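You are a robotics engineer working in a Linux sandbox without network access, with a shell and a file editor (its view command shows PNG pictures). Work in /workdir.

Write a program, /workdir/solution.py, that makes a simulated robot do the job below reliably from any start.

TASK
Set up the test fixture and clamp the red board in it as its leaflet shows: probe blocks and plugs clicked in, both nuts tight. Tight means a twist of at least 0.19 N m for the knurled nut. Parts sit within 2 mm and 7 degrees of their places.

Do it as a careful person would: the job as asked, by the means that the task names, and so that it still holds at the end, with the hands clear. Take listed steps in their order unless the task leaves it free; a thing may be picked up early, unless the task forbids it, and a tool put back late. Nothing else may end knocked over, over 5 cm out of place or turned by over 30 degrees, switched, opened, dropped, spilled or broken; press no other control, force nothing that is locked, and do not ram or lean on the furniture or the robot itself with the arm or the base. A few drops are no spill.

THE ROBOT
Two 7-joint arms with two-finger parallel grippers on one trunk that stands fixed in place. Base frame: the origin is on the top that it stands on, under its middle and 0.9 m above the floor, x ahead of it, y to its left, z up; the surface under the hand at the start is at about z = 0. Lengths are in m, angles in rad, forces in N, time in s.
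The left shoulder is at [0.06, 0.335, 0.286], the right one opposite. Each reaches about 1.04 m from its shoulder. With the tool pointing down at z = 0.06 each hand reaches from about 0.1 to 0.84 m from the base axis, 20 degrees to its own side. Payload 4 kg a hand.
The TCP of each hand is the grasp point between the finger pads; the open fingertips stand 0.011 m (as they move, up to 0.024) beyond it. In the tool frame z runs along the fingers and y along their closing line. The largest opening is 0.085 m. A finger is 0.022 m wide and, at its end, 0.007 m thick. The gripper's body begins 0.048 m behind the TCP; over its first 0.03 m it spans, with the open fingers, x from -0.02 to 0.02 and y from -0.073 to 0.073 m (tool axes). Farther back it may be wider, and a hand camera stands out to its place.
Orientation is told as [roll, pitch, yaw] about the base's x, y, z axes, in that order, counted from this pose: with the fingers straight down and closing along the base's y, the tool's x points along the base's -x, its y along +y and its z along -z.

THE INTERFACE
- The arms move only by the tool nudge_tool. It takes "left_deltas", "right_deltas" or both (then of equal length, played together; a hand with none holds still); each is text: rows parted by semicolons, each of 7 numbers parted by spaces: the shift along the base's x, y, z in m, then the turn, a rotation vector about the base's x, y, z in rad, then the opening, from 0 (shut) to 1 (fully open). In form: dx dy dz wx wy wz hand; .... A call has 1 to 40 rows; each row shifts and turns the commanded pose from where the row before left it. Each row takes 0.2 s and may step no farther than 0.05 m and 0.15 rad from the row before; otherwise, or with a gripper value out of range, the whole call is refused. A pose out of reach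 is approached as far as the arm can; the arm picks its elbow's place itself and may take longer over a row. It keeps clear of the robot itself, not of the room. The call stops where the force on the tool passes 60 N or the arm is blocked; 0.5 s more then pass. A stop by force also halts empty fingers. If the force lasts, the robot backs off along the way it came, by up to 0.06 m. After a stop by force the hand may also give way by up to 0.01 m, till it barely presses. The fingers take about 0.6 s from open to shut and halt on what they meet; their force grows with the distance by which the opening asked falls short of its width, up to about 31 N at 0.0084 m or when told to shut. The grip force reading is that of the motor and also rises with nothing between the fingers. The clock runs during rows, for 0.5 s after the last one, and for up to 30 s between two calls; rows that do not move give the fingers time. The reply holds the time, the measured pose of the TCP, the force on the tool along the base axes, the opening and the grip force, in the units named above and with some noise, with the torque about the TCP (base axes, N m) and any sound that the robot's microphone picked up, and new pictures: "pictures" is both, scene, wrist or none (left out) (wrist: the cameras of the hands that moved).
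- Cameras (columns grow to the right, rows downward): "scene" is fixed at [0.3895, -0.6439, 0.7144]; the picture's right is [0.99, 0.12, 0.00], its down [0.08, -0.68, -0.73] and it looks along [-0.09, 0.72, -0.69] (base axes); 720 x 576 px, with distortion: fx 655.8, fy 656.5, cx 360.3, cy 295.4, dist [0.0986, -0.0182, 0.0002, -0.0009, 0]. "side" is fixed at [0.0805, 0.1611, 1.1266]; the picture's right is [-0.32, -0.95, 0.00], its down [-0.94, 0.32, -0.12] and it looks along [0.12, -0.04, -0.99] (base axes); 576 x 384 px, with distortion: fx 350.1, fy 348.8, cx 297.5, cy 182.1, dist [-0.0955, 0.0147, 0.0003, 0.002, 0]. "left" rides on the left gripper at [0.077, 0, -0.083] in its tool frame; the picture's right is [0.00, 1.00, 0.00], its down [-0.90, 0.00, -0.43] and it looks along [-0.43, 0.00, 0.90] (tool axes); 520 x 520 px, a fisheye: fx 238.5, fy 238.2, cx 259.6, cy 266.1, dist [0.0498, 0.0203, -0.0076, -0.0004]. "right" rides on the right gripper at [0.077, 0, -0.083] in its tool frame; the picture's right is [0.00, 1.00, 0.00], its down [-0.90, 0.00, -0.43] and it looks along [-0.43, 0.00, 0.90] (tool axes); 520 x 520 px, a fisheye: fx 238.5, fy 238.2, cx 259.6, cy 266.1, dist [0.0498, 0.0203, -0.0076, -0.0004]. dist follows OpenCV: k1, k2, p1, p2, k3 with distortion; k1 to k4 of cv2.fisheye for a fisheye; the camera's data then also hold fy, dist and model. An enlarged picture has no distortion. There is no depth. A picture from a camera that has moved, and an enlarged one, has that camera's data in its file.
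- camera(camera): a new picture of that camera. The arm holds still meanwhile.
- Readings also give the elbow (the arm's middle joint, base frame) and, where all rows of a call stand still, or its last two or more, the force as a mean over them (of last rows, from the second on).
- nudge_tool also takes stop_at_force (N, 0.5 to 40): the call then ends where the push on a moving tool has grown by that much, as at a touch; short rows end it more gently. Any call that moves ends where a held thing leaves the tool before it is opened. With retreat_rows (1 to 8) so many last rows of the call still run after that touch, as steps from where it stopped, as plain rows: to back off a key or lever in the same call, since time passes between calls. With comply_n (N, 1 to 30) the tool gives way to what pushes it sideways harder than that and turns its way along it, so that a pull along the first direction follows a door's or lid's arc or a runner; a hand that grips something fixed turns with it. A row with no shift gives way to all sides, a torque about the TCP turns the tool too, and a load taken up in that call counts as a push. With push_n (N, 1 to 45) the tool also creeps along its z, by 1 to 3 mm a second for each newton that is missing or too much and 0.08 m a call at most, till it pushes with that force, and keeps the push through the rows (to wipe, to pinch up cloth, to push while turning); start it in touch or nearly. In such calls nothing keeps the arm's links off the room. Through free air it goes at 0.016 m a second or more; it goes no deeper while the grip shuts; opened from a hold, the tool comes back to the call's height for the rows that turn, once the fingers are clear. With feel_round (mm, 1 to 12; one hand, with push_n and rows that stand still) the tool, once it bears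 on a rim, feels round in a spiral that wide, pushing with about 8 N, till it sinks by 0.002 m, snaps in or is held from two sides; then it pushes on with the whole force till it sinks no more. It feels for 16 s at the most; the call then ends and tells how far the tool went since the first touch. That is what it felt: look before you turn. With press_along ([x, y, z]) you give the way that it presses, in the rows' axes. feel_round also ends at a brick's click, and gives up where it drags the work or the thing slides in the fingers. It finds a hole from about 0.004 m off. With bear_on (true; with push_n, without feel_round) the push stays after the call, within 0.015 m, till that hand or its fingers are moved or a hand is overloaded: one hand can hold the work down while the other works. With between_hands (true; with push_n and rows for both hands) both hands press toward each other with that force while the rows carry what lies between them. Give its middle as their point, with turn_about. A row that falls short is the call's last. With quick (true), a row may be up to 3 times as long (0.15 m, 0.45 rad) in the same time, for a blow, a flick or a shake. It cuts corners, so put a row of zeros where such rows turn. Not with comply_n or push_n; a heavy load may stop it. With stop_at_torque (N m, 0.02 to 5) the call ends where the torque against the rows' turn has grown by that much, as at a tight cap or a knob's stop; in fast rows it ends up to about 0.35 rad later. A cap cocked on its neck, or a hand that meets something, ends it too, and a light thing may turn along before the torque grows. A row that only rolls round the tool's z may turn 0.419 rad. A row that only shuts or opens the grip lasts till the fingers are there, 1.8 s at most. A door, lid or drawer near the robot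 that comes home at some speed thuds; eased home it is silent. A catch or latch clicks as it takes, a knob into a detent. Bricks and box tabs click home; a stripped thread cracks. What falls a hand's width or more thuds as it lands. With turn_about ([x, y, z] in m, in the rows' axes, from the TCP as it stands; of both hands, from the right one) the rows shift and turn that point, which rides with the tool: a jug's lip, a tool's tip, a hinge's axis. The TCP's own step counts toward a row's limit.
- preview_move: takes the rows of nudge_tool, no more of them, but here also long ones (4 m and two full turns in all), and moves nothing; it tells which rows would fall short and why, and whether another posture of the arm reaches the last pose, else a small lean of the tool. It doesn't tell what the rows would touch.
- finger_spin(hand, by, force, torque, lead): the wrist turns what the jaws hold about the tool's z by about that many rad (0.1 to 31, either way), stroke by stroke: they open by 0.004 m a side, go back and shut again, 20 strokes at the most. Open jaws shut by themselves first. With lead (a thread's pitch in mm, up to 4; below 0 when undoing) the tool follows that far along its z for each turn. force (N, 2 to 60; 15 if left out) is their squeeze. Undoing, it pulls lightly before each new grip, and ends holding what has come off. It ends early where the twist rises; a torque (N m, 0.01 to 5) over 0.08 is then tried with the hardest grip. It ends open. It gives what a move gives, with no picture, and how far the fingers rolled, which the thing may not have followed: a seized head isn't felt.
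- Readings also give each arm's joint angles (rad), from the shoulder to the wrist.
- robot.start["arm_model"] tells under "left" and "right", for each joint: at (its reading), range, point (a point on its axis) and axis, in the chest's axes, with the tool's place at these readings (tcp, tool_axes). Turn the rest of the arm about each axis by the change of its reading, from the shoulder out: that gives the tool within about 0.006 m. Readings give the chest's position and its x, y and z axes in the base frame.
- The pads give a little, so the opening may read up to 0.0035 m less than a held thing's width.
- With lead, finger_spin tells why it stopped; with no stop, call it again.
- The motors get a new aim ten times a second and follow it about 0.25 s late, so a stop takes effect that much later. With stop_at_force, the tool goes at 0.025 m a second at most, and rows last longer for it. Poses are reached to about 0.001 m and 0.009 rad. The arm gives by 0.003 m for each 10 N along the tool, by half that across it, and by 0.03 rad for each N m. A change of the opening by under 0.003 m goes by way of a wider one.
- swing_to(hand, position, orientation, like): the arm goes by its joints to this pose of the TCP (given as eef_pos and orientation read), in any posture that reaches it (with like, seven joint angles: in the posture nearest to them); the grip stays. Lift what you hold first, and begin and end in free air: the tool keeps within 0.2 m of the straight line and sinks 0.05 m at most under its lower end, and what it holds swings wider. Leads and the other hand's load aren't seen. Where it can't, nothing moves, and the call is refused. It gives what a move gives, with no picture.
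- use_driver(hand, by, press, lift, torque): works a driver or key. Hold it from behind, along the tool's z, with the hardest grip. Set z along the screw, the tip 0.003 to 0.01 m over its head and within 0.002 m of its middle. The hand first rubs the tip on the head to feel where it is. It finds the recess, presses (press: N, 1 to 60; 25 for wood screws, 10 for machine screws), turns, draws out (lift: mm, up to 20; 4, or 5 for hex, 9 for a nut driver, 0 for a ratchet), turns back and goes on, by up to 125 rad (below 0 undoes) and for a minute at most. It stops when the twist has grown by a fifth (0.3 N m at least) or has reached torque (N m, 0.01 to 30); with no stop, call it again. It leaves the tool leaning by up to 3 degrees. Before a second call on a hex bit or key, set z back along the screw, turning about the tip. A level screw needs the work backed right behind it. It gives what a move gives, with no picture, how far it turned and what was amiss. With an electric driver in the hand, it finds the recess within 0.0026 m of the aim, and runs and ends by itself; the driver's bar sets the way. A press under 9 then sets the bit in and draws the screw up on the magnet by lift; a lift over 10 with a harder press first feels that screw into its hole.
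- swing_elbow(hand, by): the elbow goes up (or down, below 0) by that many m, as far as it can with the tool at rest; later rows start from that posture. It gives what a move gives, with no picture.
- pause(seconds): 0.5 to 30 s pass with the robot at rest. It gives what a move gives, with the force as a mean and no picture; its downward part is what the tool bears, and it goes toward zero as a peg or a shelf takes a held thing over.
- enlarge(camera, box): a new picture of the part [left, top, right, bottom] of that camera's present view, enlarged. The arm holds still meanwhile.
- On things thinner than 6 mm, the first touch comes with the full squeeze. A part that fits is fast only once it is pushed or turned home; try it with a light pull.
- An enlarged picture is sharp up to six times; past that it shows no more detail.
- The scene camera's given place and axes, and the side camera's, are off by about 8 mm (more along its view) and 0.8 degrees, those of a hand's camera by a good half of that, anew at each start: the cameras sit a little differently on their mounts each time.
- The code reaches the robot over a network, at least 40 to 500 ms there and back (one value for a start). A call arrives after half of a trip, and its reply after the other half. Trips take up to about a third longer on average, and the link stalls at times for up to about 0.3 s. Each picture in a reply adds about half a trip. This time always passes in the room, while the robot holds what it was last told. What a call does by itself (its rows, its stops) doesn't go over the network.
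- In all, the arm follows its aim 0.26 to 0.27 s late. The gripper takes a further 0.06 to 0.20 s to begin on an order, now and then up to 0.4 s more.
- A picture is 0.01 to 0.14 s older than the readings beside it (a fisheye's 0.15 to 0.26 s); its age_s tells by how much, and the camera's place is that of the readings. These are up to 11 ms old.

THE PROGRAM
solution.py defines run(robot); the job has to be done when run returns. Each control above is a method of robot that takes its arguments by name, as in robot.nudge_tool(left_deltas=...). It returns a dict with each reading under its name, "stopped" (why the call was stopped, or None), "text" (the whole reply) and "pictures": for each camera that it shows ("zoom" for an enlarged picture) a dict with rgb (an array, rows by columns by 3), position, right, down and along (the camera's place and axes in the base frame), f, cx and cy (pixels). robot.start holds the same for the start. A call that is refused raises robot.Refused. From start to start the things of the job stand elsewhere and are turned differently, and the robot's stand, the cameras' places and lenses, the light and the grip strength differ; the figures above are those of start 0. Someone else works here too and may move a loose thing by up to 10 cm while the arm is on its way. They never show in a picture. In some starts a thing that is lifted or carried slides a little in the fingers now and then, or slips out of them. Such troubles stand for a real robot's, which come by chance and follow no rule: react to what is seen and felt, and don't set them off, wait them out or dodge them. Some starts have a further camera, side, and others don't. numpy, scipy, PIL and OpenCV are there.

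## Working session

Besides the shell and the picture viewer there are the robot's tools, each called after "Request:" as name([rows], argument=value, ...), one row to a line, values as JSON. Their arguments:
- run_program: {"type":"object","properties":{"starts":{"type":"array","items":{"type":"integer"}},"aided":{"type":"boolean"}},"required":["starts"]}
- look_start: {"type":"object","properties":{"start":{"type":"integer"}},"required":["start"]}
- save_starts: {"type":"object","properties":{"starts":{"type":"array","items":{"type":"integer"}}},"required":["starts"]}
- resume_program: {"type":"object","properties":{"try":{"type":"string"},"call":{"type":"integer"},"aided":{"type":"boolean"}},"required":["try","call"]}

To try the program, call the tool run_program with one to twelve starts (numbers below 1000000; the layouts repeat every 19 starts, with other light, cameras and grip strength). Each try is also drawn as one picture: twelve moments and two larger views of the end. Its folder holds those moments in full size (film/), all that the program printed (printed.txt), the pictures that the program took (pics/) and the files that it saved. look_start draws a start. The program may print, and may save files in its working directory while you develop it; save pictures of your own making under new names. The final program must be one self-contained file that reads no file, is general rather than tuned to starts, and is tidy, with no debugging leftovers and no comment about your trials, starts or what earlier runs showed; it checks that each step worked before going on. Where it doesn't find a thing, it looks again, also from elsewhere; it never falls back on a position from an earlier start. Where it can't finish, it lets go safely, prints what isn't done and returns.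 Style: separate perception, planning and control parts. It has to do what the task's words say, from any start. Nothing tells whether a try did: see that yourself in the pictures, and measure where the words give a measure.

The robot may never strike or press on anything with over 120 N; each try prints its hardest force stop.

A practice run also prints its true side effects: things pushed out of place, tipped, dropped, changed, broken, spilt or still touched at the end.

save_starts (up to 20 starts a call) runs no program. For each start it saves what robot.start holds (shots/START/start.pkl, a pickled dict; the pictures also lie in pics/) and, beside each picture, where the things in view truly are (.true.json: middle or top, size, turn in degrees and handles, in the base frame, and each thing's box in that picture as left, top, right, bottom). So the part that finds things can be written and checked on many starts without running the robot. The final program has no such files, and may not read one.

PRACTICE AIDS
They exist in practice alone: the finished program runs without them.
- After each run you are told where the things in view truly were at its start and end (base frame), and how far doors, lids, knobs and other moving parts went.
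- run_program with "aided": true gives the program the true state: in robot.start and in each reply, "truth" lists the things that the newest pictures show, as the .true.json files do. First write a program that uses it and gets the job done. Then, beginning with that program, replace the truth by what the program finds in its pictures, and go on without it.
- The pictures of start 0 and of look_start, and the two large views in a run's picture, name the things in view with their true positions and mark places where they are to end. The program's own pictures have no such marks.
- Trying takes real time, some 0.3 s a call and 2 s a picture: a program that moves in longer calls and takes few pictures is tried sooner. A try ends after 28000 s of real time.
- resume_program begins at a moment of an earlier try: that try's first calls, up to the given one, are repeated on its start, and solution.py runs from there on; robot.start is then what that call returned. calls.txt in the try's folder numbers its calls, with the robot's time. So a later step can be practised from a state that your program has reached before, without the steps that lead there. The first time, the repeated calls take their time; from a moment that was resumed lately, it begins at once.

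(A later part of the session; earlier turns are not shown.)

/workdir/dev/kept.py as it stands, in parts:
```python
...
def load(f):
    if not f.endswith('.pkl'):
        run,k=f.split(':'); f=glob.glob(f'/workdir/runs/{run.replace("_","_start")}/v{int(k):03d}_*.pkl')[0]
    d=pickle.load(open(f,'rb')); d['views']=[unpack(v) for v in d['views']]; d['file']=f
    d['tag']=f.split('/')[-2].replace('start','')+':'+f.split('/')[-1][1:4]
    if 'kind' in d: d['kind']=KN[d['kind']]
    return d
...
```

```bash
cd /workdir && python3 dev/show.py '016_start0' 329 9999 | cut -c1-300; python3 dev/show.py '016_start9' 'plug|TROUBLE|drive|push' | cut -c1-250 | tail -22
```

```text
== 016_start0
[331 526s] fixture v055 0.6 216 [0.1 0.2 0.1] [-0.2 -0.1 -0.1]
[331 526s] seated? sleeve 0.82 118 [0.4 0.3 -0.1] [1.2 -0.6 0]
[331 526s] SEATED left stop sleeve
[331 526s] PLAN right stop sleeve L seat 0.07 lean 0 0 w 17.8 short 0 real 1054
[336 535s] confirm v056 0.76 last 0.84 [-0.3 -1.3 0] [0 0 -0.] at [577.9 425.9 19.9] tilt 0
[339 540s] took w 17.7 of 17.8 [1.3 0 0.5] [0. 0 0.]
[341 545s] fixture v057 0.75 166 [-1.7 -0.5 0.8] [0 -0.1 0.9]
[342 545s] held v058 0.73 62 [-0.5 -0.8 0] [-0.3 -0.9 0] | free 0.79 [-1.6 -0.8 2.4] [-0.2 0.9 0]
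[344 556s] l 5 push8 f3 [378.1 36. 76.4] F [-0.5, 0.5, 1.6] w 0.0167 went: [-0.002, 0.0003, -0.0587] | row 5 (left hand): SANK
[344 556s] drive True from [0.3 -1. 63.] [0 0 -0.3] to [-1.4 -0.9 -0.1] [-1.3 -0.4 -0.4]
[347 559s] fixture v059 0.57 139 [-0.5 -0.4 1.] [0 -0.1 0]
[347 559s] seated? sleeve 0.81 118 [1. -0.2 -1.9] [-0.3 -0.5 0]
[347 559s] again right stop sleeve
[347 559s] PLAN right stop sleeve L seat 0.06 lean 1 0 w 17.8 short 0 real 1122
[351 564s] confirm v060 0.77 last 0.74 [1.8 2.2 1.6] [1.8 -0.2 0] at [380.9 38.9 57.4] tilt 1
[351 564s] SEATED right stop sleeve
[351 564s] PLAN pressure plate L seat 0.12 lean 0 0 w 16.3 short 0 real 1131
[356 570s] confirm v061 0.47 last 0.46 [-0.4 0.4 0] [0 0 0.8] at [417.9 -166.8 25.9] tilt 0
[360 577s] took w 18.2 of 16.3 [0.8 0 0] [0. 0 0.]
[362 582s] fixture v062 0.42 295 [1.1 0.5 0.3] [0. 0 0.]
[363 582s] held v063 0.44 242 [-2.6 -1.1 0] [0 1. -0.5] | free 0.44 [-2.3 -1.2 0.9] [0.1 1.9 -0.5]
[365 602s] l 5 push8 f3 [379.1 130.6 110.6] F [6.5, 5.2, 7.8] w 0.0186 went: [-0.0008, -0.001, -0.0006]
[365 602s] drive True from [-0.2 -1.3 22.8] [0.1 0.2 0] to [-1.3 -3.3 -0.3] [0.5 -1.5 -3.]
[368 606s] fixture v064 0.65 277 [0.4 0.5 -0.2] [0 0 0.2]
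[368 606s] seated? plate 0.48 278 [1. -0.8 0.7] [0.1 0.3 0.1]
[368 606s] SEATED pressure plate
[368 606s] PLAN left knurled nut L seat 0.07 lean 2 0 w 26.0 short 0 real 1240
[372 614s] confirm v065 0.65 last 0.69 [1.1 0 0.9] [-2.9 -1.9 0] at [402.8 398.6 21.5] tilt 1
[375 619s] took w 23.9 of 26.0 [-0.6 0 -0.5] [0. 0 0.]
[377 622s] fixture v066 0.67 143 [3.2 -0.3 0.7] [-0.1 0 0]
[378 622s] held v067 0.6 65 [-1.3 -0.6 0.1] [-0.2 1.1 0] | free 0.82 [-3.5 -0.8 3.3] [-0.1 0.7 0]
[380 630s] l 5 push8 f3 [379.4 221.4 118.] F [-0.4, -0.7, 1.1] w 0.0239 went: [0.0, 0.0002, -0.0002] | row 5 (left hand): SANK
[380 630s] drive True from [0 0 14.6] [0.1 0 -0.4] to [0.1 0.3 6.3] [-0.3 0.1 -0.3]
[381 692s] finger l 1 {'by': 31, 'lead': 1, 'torque': 0.3} [379.3 222.4 116.2] F [-0.3, 0.1, -0.2] w 0.0364 fingers rolled: 14.835 | strokes: 6
[382 763s] finger l 1 {'by': 31, 'lead': 1, 'torque': 0.3} [379.3 222.6 113.9] F [-0.1, -0.3, -0.7] w 0.0373 fingers rolled: 15.708 | strokes: 6
[383 815s] finger l 1 {'by': 31, 'lead': 1, 'torque': 0.3} [379.4 222.3 112.6] F [-0.2, -0.5, 0.1] w 0.0373 fingers rolled: 7.645 | strokes: 5 | stopped: the twist at the wrist rose to the torque asked for
[386 817s] fixture v068 0.41 76 [-0.9 0 1.4] [-0.1 0.2 0.1]
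[386 817s] seated? nut 0.61 108 [0 0.1 -0.6] [-0.1 -1.2 0]
[386 817s] SEATED left knurled nut
[386 817s] PLAN right knurled nut L seat 0.07 lean 0 0 w 26.0 short 0 real 1664
[390 821s] confirm v069 0.61 last 0.48 [0.5 -0.2 0] [0 0 -0.] at [492.6 310.9 7.5] tilt 0
[394 828s] took w 26.4 of 26.0 [0.3 0 0.2] [0. 0 0.]
[396 831s] fixture v070 0.55 238 [-2.8 -1.1 2.1] [-0.1 0.1 -0.4]
[397 831s] held v071 0.66 85 [0.7 -0.7 0] [-0.2 4.1 0] | free 0.83 [-2.9 -0.9 3.8] [0 1.3 0]
[399 839s] l 5 push8 f3 [379.3 38.5 117.3] F [-0.7, 0.5, 1.0] w 0.0264 went: [-0.0021, 0.0007, -0.0056] | row 5 (left hand): SANK
[399 839s] drive True from [1.6 -0.2 13.9] [-0.2 0.1 0.1] to [-0.6 0.2 5.] [-0.3 0.2 -0.3]
[400 901s] finger l 1 {'by': 31, 'lead': 1, 'torque': 0.3} [378.9 38.1 117.8] F [0.3, -0.1, -0.1] w 0.0392 fingers rolled: 14.137 | strokes: 6
[401 974s] finger l 1 {'by': 31, 'lead': 1, 'torque': 0.3} [379.3 37.6 118.2] F [-0.4, 1.0, -0.4] w 0.0372 fingers rolled: 15.708 | strokes: 6
[402 1026s] finger l 1 {'by': 31, 'lead': 1, 'torque': 0.3} [378.9 38.2 118.3] F [0.1, -0.5, 0.3] w 0.0372 fingers rolled: 8.081 | strokes: 5 | stopped: the twist at the wrist rose to the torque asked for
[405 1028s] fixture v072 0.65 229 [-0.9 0.4 0.5] [0. 0.1 0.5]
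[405 1028s] seated? nut 0.67 109 [-0.4 1.2 -1.8] [-1.1 -1.6 0]
[405 1028s] again right knurled nut
[405 1028s] PLAN right knurled nut L seat 0.08 lean 3 0 w 26.0 short 0 real 2057
[409 1036s] confirm v073 0.59 last 0.57 [-0.9 1.7 -5.4] [3. -0.5 0.1] at [380.4 38.8 92.2] tilt 2
[409 1036s] SEATED right knurled nut
[409 1036s] PLAN purple plug L seat 1.22 lean 18 18 w 14.5 short 0 real 2067
[413 1043s] confirm v074 0.53 last 0.55 [-0.9 0 0] [0 0 1.9] at [93.3 -248.6 15.4] tilt 0
[416 1048s] took w 14.9 of 14.5 [1.3 0 1.1] [0. 0 0.]
[418 1054s] fixture v075 0.57 141 [1.2 2.4 -4.] [0 -0.1 0.4]
[419 1054s] held v076 0.62 84 [-8.1 -0.9 -0.6] [0 -15.1 -0.3] | free 0.73 [-5.6 -1. -1.2] [0 -2.1 -0.2]
[422 1074s] l 5 push25 f3 [295.8 166.6 74.3] F [-2.5, -3.0, 7.2] w 0.0149 went: [0.0004, 0.0018, 0.0001]
[422 1074s] drive False from [0.6 0.1 10.5] [-0.4 -0.1 -0.4] to [0.8 1.7 8.7] [-0.8 -0.2 -0.4]
[425 1078s] fixture v077 0.49 107 [0.5 0.1 1.4] [-0.1 0.1 -0.2]
[426 1078s] held v078 0.5 80 [1.4 -0.2 -0.1] [0.1 1.4 0.1] | free 0.57 [3.8 0 -4.4] [0.2 5. 0]
[428 1097s] l 5 push25 f4 [295. 167.6 74.1] F [8.3, 3.6, 6.5] w 0.0149 went: [-0.0009, 0.0018, -0.0002]
[428 1097s] drive False from [0 1.1 10.7] [0.2 0.2 -0.1] to [-0.7 2.9 8.3] [0.3 -0.5 -1.]
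[431 1100s] fixture v079 0.51 105 [0. 0.3 1.5] [-0.2 0.1 0]
[432 1100s] held v080 0.65 81 [1.8 0 -0.2] [0.2 1.5 0.2] | free 0.7 [2.7 0.1 -1.8] [0.2 1.9 0.2]
[434 1115s] l 5 push25 f5 [297.1 166.5 73.4] F [0.2, -0.1, 0.8] w 0.0149 went: [0.0013, 0.0008, -0.0008] | row 5 (left hand): SANK
[434 1115s] drive False from [-0.2 -0.3 11.] [0.3 -0.2 0] to [1.2 0.8 7.6] [1.9 1.7 -0.9]
[435 1116s] TROUBLE it does not go in
[440 1125s] PLAN purple plug R seat 0.54 lean 3 0 w 34.0 short 0 real 2262
[445 1136s] confirm v081 0.75 last 0.72 [-0.8 -5.6 -5.1] [-0.9 -3.5 1.3] at [177.5 125.2 14.] tilt 2
[445 1136s] again purple plug
[445 1136s] PLAN purple plug R seat 0.54 lean 2 0 w 34.0 short 0 real 2277
[449 1140s] confirm v082 0.61 last 0.41 [-1. -0.6 1.3] [-0.9 1.7 -0.1] at [177. 124.8 15.4] tilt 0
[452 1145s] took w 34.0 of 34.0 [0.4 0 -0.5] [0. 0 0.]
[454 1148s] fixture v083 0.63 224 [-1.2 -1.3 0.1] [0 -0.1 -0.6]
[455 1148s] held v084 0.68 89 [-0.1 -0.1 0.1] [-0.1 -1.1 0.1] | free 0.69 [-1.5 -0.7 2.7] [0.1 1.2 -0.1]
[457 1155s] r 5 push25 f3 [296.4 163.8 65.2] F [0.5, 1.0, 0.6] w 0.034 went: [-0.0002, -0.0006, -0.0055] | heard: snap | row 5 (right hand): SANK
[457 1155s] drive True from [-1.1 0.3 10.8] [-0.1 0.1 0.4] to [-0.8 0.2 2.7] [0.4 -0.4 0.3]
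[461 1159s] fixture v085 0.49 193 [0.1 -0.3 0.6] [0 -0.1 -0.3]
[461 1159s] seated? plug 0.68 141 [-0.2 1.1 -0.9] [-1.2 -0.4 0.2]
[461 1159s] SEATED purple plug
[461 1159s] PLAN white plug L seat 0.57 lean 0 0 w 34.0 short 0 real 2328
[466 1171s] confirm v086 0.62 last 0.21 [-1.6 -1.6 0] [0 0 -0.2] at [170. -143.7 15.4] tilt 0
[466 1171s] TROUBLE it is not where it was
[483 1193s] NOTE [('plug', 'white', 0.38), ('plug', 'white', 0.38)] lost []
[483 1193s] PLAN white plug L seat 0.57 lean 0 0 w 34.0 short 0 real 2378
[489 1208s] confirm v087 0.46 last 0.23 [1.9 -1.6 0] [0 0 1.1] at [173. -144. 15.4] tilt 0
[489 1208s] TROUBLE it is not where it was
[520 1235s] NOTE [('plug', 'white', 0.28)] lost []
[520 1235s] PLAN white plug R seat 0.94 lean 18 18 w 34.0 short 0 real 2442
[524 1244s] confirm v088 0.59 last 0.29 [-0.6 -0.6 0] [0 0 -1.3] at [171.2 -143.4 15.4] tilt 0
[527 1249s] took w 33.7 of 34.0 [-0.7 0 1.] [0. 0 0.]
[529 1255s] fixture v089 0.63 202 [0.7 0.4 0.4] [0 -0.1 0.1]
[530 1255s] held v090 0.55 100 [1. 0.6 -0.2] [0.1 0.5 -0.1] | free 0.62 [-0.7 0.7 2.4] [-0.1 0.4 0.2]
[532 1261s] r 5 push25 f3 [291.1 95.7 68.8] F [-0.7, 0.1, -0.3] w 0.0337 went: [-0.0004, 0.0004, -0.0055] | heard: snap | row 5 (right hand): SANK
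[532 1261s] drive True from [-0.7 -0.4 11.8] [-0.1 0.2 0.3] to [-1.4 0.7 2.9] [-0.3 -0.4 0.2]
[535 1263s] fixture v091 0.56 205 [-0.9 0.6 0.8] [0.1 0 0.3]
[535 1263s] seated? plug 0.73 145 [0.1 0.7 0.5] [0.7 -0.1 0]
[535 1263s] SEATED white plug
[536 1265s] END real 2478
[343 709s] drive True from [-0.8 -0.1 22.8] [-0.1 -0.2 -0.2] to [-1. -3.3 -0.2] [0.5 -1.1 0.8]
[361 748s] r 5 push8 f3 [380.9 221.7 118.8] F [-0.1, 1.6, 0.4] w 0.0259 went: [-0.0007, -0.0006, -0.0049] | row 5 (right hand): SANK
[361 748s] drive True from [0.1 1. 14.8] [0 0 -0.1] to [-0.4 0.5 5.1] [-0.6 0.3 -0.5]
[386 990s] r 5 push8 f3 [379.1 38.6 115.7] F [-0.5, -2.3, 8.8] w 0.024 went: [-0.0002, 0.0002, -0.0014]
[386 990s] drive True from [-0.6 0.1 14.3] [0 -0.2 -0.1] to [-0.8 0.6 3.8] [-0.3 -0.5 -1.2]
[396 1176s] PLAN purple plug L seat 0.66 lean 0 0 w 34.0 short 0 real 2214
[397 1181s] TROUBLE there is no clear route for the left hand
[397 1181s] PLAN purple plug L seat 0.68 lean 0 0 w 34.0 short 0 real 2220
[409 1215s] l 5 push25 f3 [286.8 163.3 64.9] F [1.3, 0.4, 0.9] w 0.0341 left hand out of reach, approached as far as the arm can: row 5 (row 5: joint 4 at its end (1 is at the shoulder); short by 0.0 m and 0.0 rad) | went: [-0.0046, -0.0006, -0.0051]
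[409 1215s] drive True from [2.5 0.8 15.4] [-0.1 10.7 0] to [-4.6 -0.5 4.3] [0.7 10.9 -0.2]
[412 1219s] seated? plug 0.57 91 [-0.2 0.1 -0.3] [3.1 0.3 0]
[412 1219s] SEATED purple plug
[412 1219s] PLAN white plug L seat 0.55 lean 0 0 w 34.0 short 0 real 2287
[424 1254s] l 5 push25 f3 [295.4 96.4 65.7] F [-0.4, 0.0, 2.2] w 0.0338 went: [0.0004, 0.0003, -0.0056] | heard: snap | row 5 (left hand): SANK
[424 1254s] drive True from [-0.4 0.1 12.3] [-0.2 0 -0.1] to [-1.9 -0.1 3.1] [-0.3 0.2 -0.1]
[427 1258s] seated? plug 0.81 141 [-0.4 0.6 1.7] [2.8 -0.1 0]
[427 1258s] again white plug
[427 1258s] PLAN white plug L seat 0.53 lean 0 0 w 34.0 short 0 real 2366
[435 1288s] l 5 push25 f2 [295.5 96.4 64.9] F [-4.4, -4.4, 8.2] w 0.0338 went: [0.0, 0.0002, -0.0001]
[437 1291s] drive True from [0. 0 3.6] [0. 0 0.] to [0.2 0.1 3.5] [0.1 0.1 -0.1]
[441 1296s] seated? plug 0.84 139 [-0.3 0.8 0.6] [1.9 0.1 -0.1]
[441 1296s] SEATED white plug
```

```bash
cd /workdir && grep -h "heard" runs/016_*/out.txt | sed 's/.*heard: //' | cut -d'|' -f1 | sort | uniq -c; grep -n "pop" runs/016_*/out.txt | cut -c1-300; f=$(grep -l pop runs/016_*/out.txt | head -1); n=$(grep pop $f | head -1 | sed 's/^\[\([0-9]*\).*/\1/'); python3 dev/show.py $(basename $(dirname $f)) $((n-16)) $((n+14)) | cut -c1-240
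```

```text
      1 pop
     24 snap 
runs/016_start6/out.txt:76:[224 339s]     nudge_ l 1  [427.6  84.8  61.7] F [-0.2, 0.3, 0.7] w 0.0169 [-0.086, 1.117, -0.661, 1.367, 0.012, 1.278, 2.244] heard: pop
== 016_start6
[211 307s] confirm v023 0.8 last 0.8 [-0.4 -1.2 2.3] [0.2 -0.4 0] at [347.7 186.1 43.] tilt 0
[211 307s] SEATED front locating pin
[211 307s] PLAN back locating pin L seat 2.46 lean 45 45 w 12.0 short 4.0 real 656
[215 313s] confirm v024 0.65 last 0.64 [-0.1 -1.7 0] [0. 0 3.9] at [473.4 414.5 6.] tilt 90
[218 318s] took w 12.0 of 12.0 [-0.8 0 -0.7] [0. 0 0.]
[220 327s] fixture v025 0.8 265 [-0.6 -0.1 0.9] [0.1 0.1 0.1]
[221 327s] held v026 0.81 57 [0. 0 0.1] [0 1.6 0] | free 0.85 [-1.5 0 1.8] [0 1. -0.]
[223 338s] l 5 push10 f3 [427.6 84.7 61.6] F [0.2, -0.4, 1.4] w 0.012 went: [-0.0006, 0.0013, 0.0003] | row 5 (left hand): SANK
[223 338s] drive True from [-0.1 -0.6 7.9] [0 0.1 -0.2] to [-0.5 1. -2.] [-0.8 -1. -2.]
[224 339s] l 1 [427.6 84.8 61.7] F [-0.2, 0.3, 0.7] w 0.0169 heard: pop
[226 343s] again back locating pin
[226 343s] PLAN back locating pin L seat 0.12 lean 1 0 w 12.0 short 0 real 720
[230 353s] confirm v027 0.71 last 0.69 [0.3 -1. -2.4] [2. 0.5 0] at [412.4 73.8 42.2] tilt 1
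[233 358s] took w 12.0 of 12.0 [0. 0 0.4] [0. 0 0.]
[234 375s] l 5 push10 f2 [412.1 74.1 62.2] F [-2.1, -4.2, 7.8] w 0.012 went: [-0.0002, 0.0003, -0.0001]
[234 375s] drive True from [0 0 -0.6] [0. 0 0.] to [-0.1 0.4 -0.7] [0. 0 0.]
[238 380s] fixture v028 0.58 56 [-0.1 -0.8 0.2] [0 0.1 0]
[238 380s] seated? pin 0.6 125 [1.3 0.2 -3.4] [-0.4 0.8 0]
[238 380s] again back locating pin
[238 380s] PLAN back locating pin L seat 0.19 lean 8 9 w 12.0 short 0 real 787
```

```bash
cd /workdir && ls runs/016_start0 | grep -v '^v[0-9]\|^ck' ; ls runs | tail -12; grep -h "finger\|twist" runs/016_start[369]/out.txt | cut -c1-220
```

```text
calls.txt
film
film.png
out.txt
pics
printed.txt
solution.py
start.pkl
014_start9
015_start11
015_start12
015_start13
015_start14
015_start15
015_start17
015_start18
016_start0
016_start3
016_start6
016_start9
[344 671s]     finger r 1 {'hand': 'right', 'by': 31, 'lead': 1, 'torque': 0.3} [226.1 217.  113.2] F [0.6, -0.7, 1.2] w 0.0366 [1.609, 0.85, 0.614, 1.323, -0.463, 1.112, -2.927] fingers rolled: 17.453 | strokes: 6
[345 731s]     finger r 1 {'hand': 'right', 'by': 31, 'lead': 1, 'torque': 0.3} [226.9 217.5 109.9] F [-0.1, 0.5, 0.5] w 0.0366 [1.585, 0.845, 0.565, 1.319, -0.429, 1.098, -2.944] fingers rolled: 12.566 | strokes: 5
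[346 791s]     finger r 1 {'hand': 'right', 'by': 31, 'lead': 1, 'torque': 0.3} [225.7 216.2 108. ] F [0.2, -0.3, -0.1] w 0.0366 [1.304, 0.792, 0.023, 1.326, 0.021, 1.016, -1.138] fingers rolled: 8.081 | strokes: 6 | sto
[368 888s]     finger l 1 {'hand': 'left', 'by': 31, 'lead': 1, 'torque': 0.3} [404.3 264.7 112.2] F [-0.1, 0.3, 0.3] w 0.0368 [-0.623, 0.81, -1.267, 2.068, 0.93, 1.028, 3.061] fingers rolled: 15.01 | strokes: 6
[369 960s]     finger l 1 {'hand': 'left', 'by': 31, 'lead': 1, 'torque': 0.3} [404.7 264.1 109.9] F [-0.3, 0.9, 0.4] w 0.0353 [-0.618, 0.81, -1.26, 2.075, 0.941, 1.018, 3.056] fingers rolled: 15.708 | strokes: 6
[370 1010s]     finger l 1 {'hand': 'left', 'by': 31, 'lead': 1, 'torque': 0.3} [404.5 264.6 108.4] F [0.0, 0.0, 0.8] w 0.0361 [-0.204, 0.469, -0.51, 2.086, 0.347, 0.679, 0.899] fingers rolled: 7.627 | strokes: 5 | stopp
[130 176s] TROUBLE the fingers missed it
[358 677s]     finger r 1 {'hand': 'right', 'by': 31, 'lead': 1, 'torque': 0.3} [379.4 222.4 115. ] F [0.3, 1.0, 0.3] w 0.0385 [1.276, 0.981, 0.52, 0.979, -0.398, 1.269, -2.876] fingers rolled: 17.104 | strokes: 6
[359 751s]     finger r 1 {'hand': 'right', 'by': 31, 'lead': 1, 'torque': 0.3} [379.3 222.6 113. ] F [-0.4, 1.1, -0.1] w 0.0375 [1.269, 0.977, 0.503, 0.988, -0.386, 1.255, -2.885] fingers rolled: 15.708 | strokes: 6
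[360 790s]     finger r 1 {'hand': 'right', 'by': 31, 'lead': 1, 'torque': 0.3} [380.  222.5 112.1] F [-0.1, 0.3, 0.6] w 0.0375 [1.136, 0.963, 0.171, 0.951, -0.096, 1.244, -1.503] fingers rolled: 5.393 | strokes: 4 | sto
[381 902s]     finger l 1 {'hand': 'left', 'by': 31, 'lead': 1, 'torque': 0.3} [378.8  38.  115.6] F [0.2, 0.6, 0.7] w 0.0371 [0.066, 0.834, -1.115, 1.822, 0.869, 1.058, 2.965] fingers rolled: 14.835 | strokes: 6
[382 976s]     finger l 1 {'hand': 'left', 'by': 31, 'lead': 1, 'torque': 0.3} [378.4  37.7 114. ] F [-0.3, -0.8, 0.2] w 0.0376 [0.059, 0.855, -1.147, 1.827, 0.906, 1.079, 2.934] fingers rolled: 15.708 | strokes: 6
[383 1027s]     finger l 1 {'hand': 'left', 'by': 31, 'lead': 1, 'torque': 0.3} [378.6  37.8 114. ] F [-0.4, -0.3, 0.5] w 0.0376 [0.398, 0.586, -0.508, 1.841, 0.401, 0.801, 0.819] fingers rolled: 7.645 | strokes: 5 | sto
[362 811s]     finger r 1 {'hand': 'right', 'by': 31, 'lead': 1, 'torque': 0.3} [380.1 221.2 116.8] F [0.1, 0.2, -0.2] w 0.0397 [1.189, 0.976, 0.41, 0.951, -0.382, 1.297, -2.805] fingers rolled: 14.137 | strokes: 6
[363 884s]     finger r 1 {'hand': 'right', 'by': 31, 'lead': 1, 'torque': 0.3} [380.  221.9 115.4] F [0.0, 0.5, 0.1] w 0.0379 [1.203, 0.979, 0.436, 0.955, -0.398, 1.293, -2.801] fingers rolled: 15.708 | strokes: 6
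[364 937s]     finger r 1 {'hand': 'right', 'by': 31, 'lead': 1, 'torque': 0.3} [381.5 221.8 113.8] F [0.6, 0.7, 0.1] w 0.0372 [1.063, 0.951, 0.099, 0.967, -0.124, 1.229, -1.372] fingers rolled: 8.535 | strokes: 5 | stop
[387 1054s]     finger r 1 {'hand': 'right', 'by': 31, 'lead': 1, 'torque': 0.3} [380.1  38.7 111.9] F [-0.1, 0.6, -0.6] w 0.0361 [1.363, 0.742, 0.805, 1.665, -0.581, 0.99, -3.063] fingers rolled: 17.977 | strokes: 6
[388 1126s]     finger r 1 {'hand': 'right', 'by': 31, 'lead': 1, 'torque': 0.3} [380.1  38.3 108.9] F [-0.3, -0.2, -0.2] w 0.0368 [1.351, 0.75, 0.799, 1.66, -0.59, 0.998, -3.056] fingers rolled: 15.708 | strokes: 6
[389 1164s]     finger r 1 {'hand': 'right', 'by': 31, 'lead': 1, 'torque': 0.3} [380.1  38.1 108.1] F [-0.4, -0.9, 0.1] w 0.0368 [0.923, 0.637, 0.084, 1.651, -0.03, 0.853, -0.918] fingers rolled: 4.485 | strokes: 4 | st
```

```bash
cd /workdir && ls -t dev/*.py | head -4; cat dev/t15.py dev/t14.py dev/lib.py tr.py; grep -h -A3 "PLAN.*nut\|held" runs/016_*/out.txt | grep -c . ; python3 - <<'E'
import json,glob
f=sorted(glob.glob('/workdir/shots/0/**/*.true.json',recursive=True))[0]
d=json.load(open(f)); print(type(d)); print(json.dumps(d)[:1500])
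E
```

```text
dev/t15.py
dev/t14.py
dev/t13.py
dev/t12.py
from kept import *
P={p.name:p for p in leaflet_steps()}; C=[]
for s in (0,3,6,9):
    L=open(f'/workdir/runs/016_start{s}/out.txt').read().splitlines()
    for l0,l1,l2 in zip(L,L[1:],L[2:]):
        if 'seated? plug' in l1:
            p=P[re.search(r'(SEATED|again) (.*)',l2)[2]]; d=load(f"016_{s}:"+re.search(r'fixture v(\d+)',l0)[1]); v=d['views'][0]
            v.cover.append((PLUG.shape,d['pose']@p.home)); F=fit_fixture([v],d['pose'],2*MM); v.cover.pop(); v.cover.append((FIXTURE,F.pose))
            C.append((d['tag'],v,F.pose@p.home))
for name,sh in (('now',PLUG.shape),('body',Shape(boxes=[(0,0,8.6,30.5,33.6,13.8)])),('body2',Shape(boxes=[(0,0,8.9,30.3,33.4,13.4)])),('body3',Shape(boxes=[(0,0,8.4,30,33.8,13.6)]))):
  for reach in (1.2,2.5):
    out=[]
    for tag,v,seat in C:
        f=refine([v],sh,seat,np.array([0.001,0.001,0,0.003,0.003,0.005]),reach*MM); out.append(f"{tag[4:]} {rate([v],sh,seat).score:.2f}>{f.score:.2f} {1000*np.linalg.norm(apply(f.pose,PLUG.core)-apply(seat,PLUG.core)):.1f}")
    print(name,reach,' | '.join(out))
from kept import *
ims=[]; P={p.name:p for p in leaflet_steps()}
for tag,name in (('016_0:91','white plug'),('016_3:72','white plug'),('016_3:67','purple plug'),('016_9:66','purple plug'),('016_0:64','pressure plate'),('016_0:75','purple plug')):
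    d=load(tag); p=P[name]; v=d['views'][0]; F=fit_fixture([v],d['pose'],2*MM); print(tag,round(F.score,2),dpose(F.pose,d['pose']))
    ims.append(drawn(v,[(FIXTURE,F.pose),(p.kind.shape,F.pose@p.home)],size=520,label=tag))
sheet(ims[:6],3)
"""loads the src files into one namespace (development only)"""
import glob,sys
sys.path[:0]=['/workdir/dev','/workdir']
for _f in sorted(glob.glob('/workdir/src/*.py')): exec(compile(open(_f).read(),_f,'exec'))
import json,glob,pickle,numpy as np
def truth(s):
    T={}
    for f in glob.glob(f'shots/{s}/pics/*.true.json'):
        for t in json.load(open(f))['things']:
            T[(t['name'],tuple(t['centre']))]=t
    return sorted(T.values(),key=lambda t:t['name'])
if __name__=='__main__':
  for s in range(19):
    d=pickle.load(open(f'shots/{s}/start.pkl','rb'))
    print('==',s,'L',d['left_eef_pos'],'R',d['right_eef_pos'],'sh',np.round(np.array(d['arm_model']['left']['point'][0])+d['chest position'],3),np.round(np.array(d['arm_model']['right']['point'][0])+d['chest position'],3))
    print('; '.join(f"{t['name'].split()[-1]} {int(t['centre'][0]*1000)},{int(t['centre'][1]*1000)},{int(t['centre'][2]*1000)}"+(f" y{int(t['yaw'])}" if t['name'].split()[-1] in('fixture','board','plate') else '')+(f" TILT{t['tilt']}" if t['tilt'] else '') for t in truth(s)))
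475
<class 'dict'>
{"time_s": 0.0, "things": [{"name": "test fixture", "centre": [0.362, 0.13, 0.047], "size": [0.22, 0.17, 0.095], "yaw": -90.0, "tilt": 0, "foot_top_z": [0.0, 0.095], "box": [-19, 130, 109, 247]}, {"name": "locating pin", "centre": [0.187, 0.433, 0.016], "size": [0.012, 0.012, 0.031], "yaw": 60.0, "tilt": 0, "foot_top_z": [0.0, 0.031], "box": [177, 51, 191, 65]}, {"name": "support post", "centre": [0.52, 0.1, 0.012], "size": [0.012, 0.012, 0.025], "yaw": -79.0, "tilt": 0, "foot_top_z": [0.0, 0.025], "box": [47, 269, 57, 278]}, {"name": "stop sleeve", "centre": [0.211, 0.211, 0.02], "size": [0.018, 0.018, 0.04], "yaw": 11.0, "tilt": 0, "foot_top_z": [0.0, 0.04], "box": [41, 87, 75, 119]}, {"name": "locating pin", "centre": [0.522, 0.25, 0.016], "size": [0.012, 0.012, 0.031], "yaw": 171.0, "tilt": 0, "foot_top_z": [0.0, 0.031], "box": [102, 269, 113, 279]}, {"name": "support post", "centre": [0.122, 0.143, 0.012], "size": [0.012, 0.012, 0.025], "yaw": 179.0, "tilt": 0, "foot_top_z": [0.0, 0.025], "box": [20, 55, 44, 78]}, {"name": "stop sleeve", "centre": [0.577, 0.427, 0.02], "size": [0.018, 0.018, 0.04], "yaw": -85.0, "tilt": 0, "foot_top_z": [0.0, 0.04], "box": [192, 292, 207, 314]}, {"name": "sensor board", "centre": [0.162, -0.025, 0.013], "size": [0.128, 0.08, 0.014], "yaw": -114.0, "tilt": 9, "foot_top_z": [0.0, 0.027], "box": [-17, 90, 13, 145]}, {"name": "pressure plate", "centre": [0.418, -0.168, 0.026], "size": [0.214, 0.084, 0.052], "yaw": -104.0, "tilt": 0, "foot_to
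```

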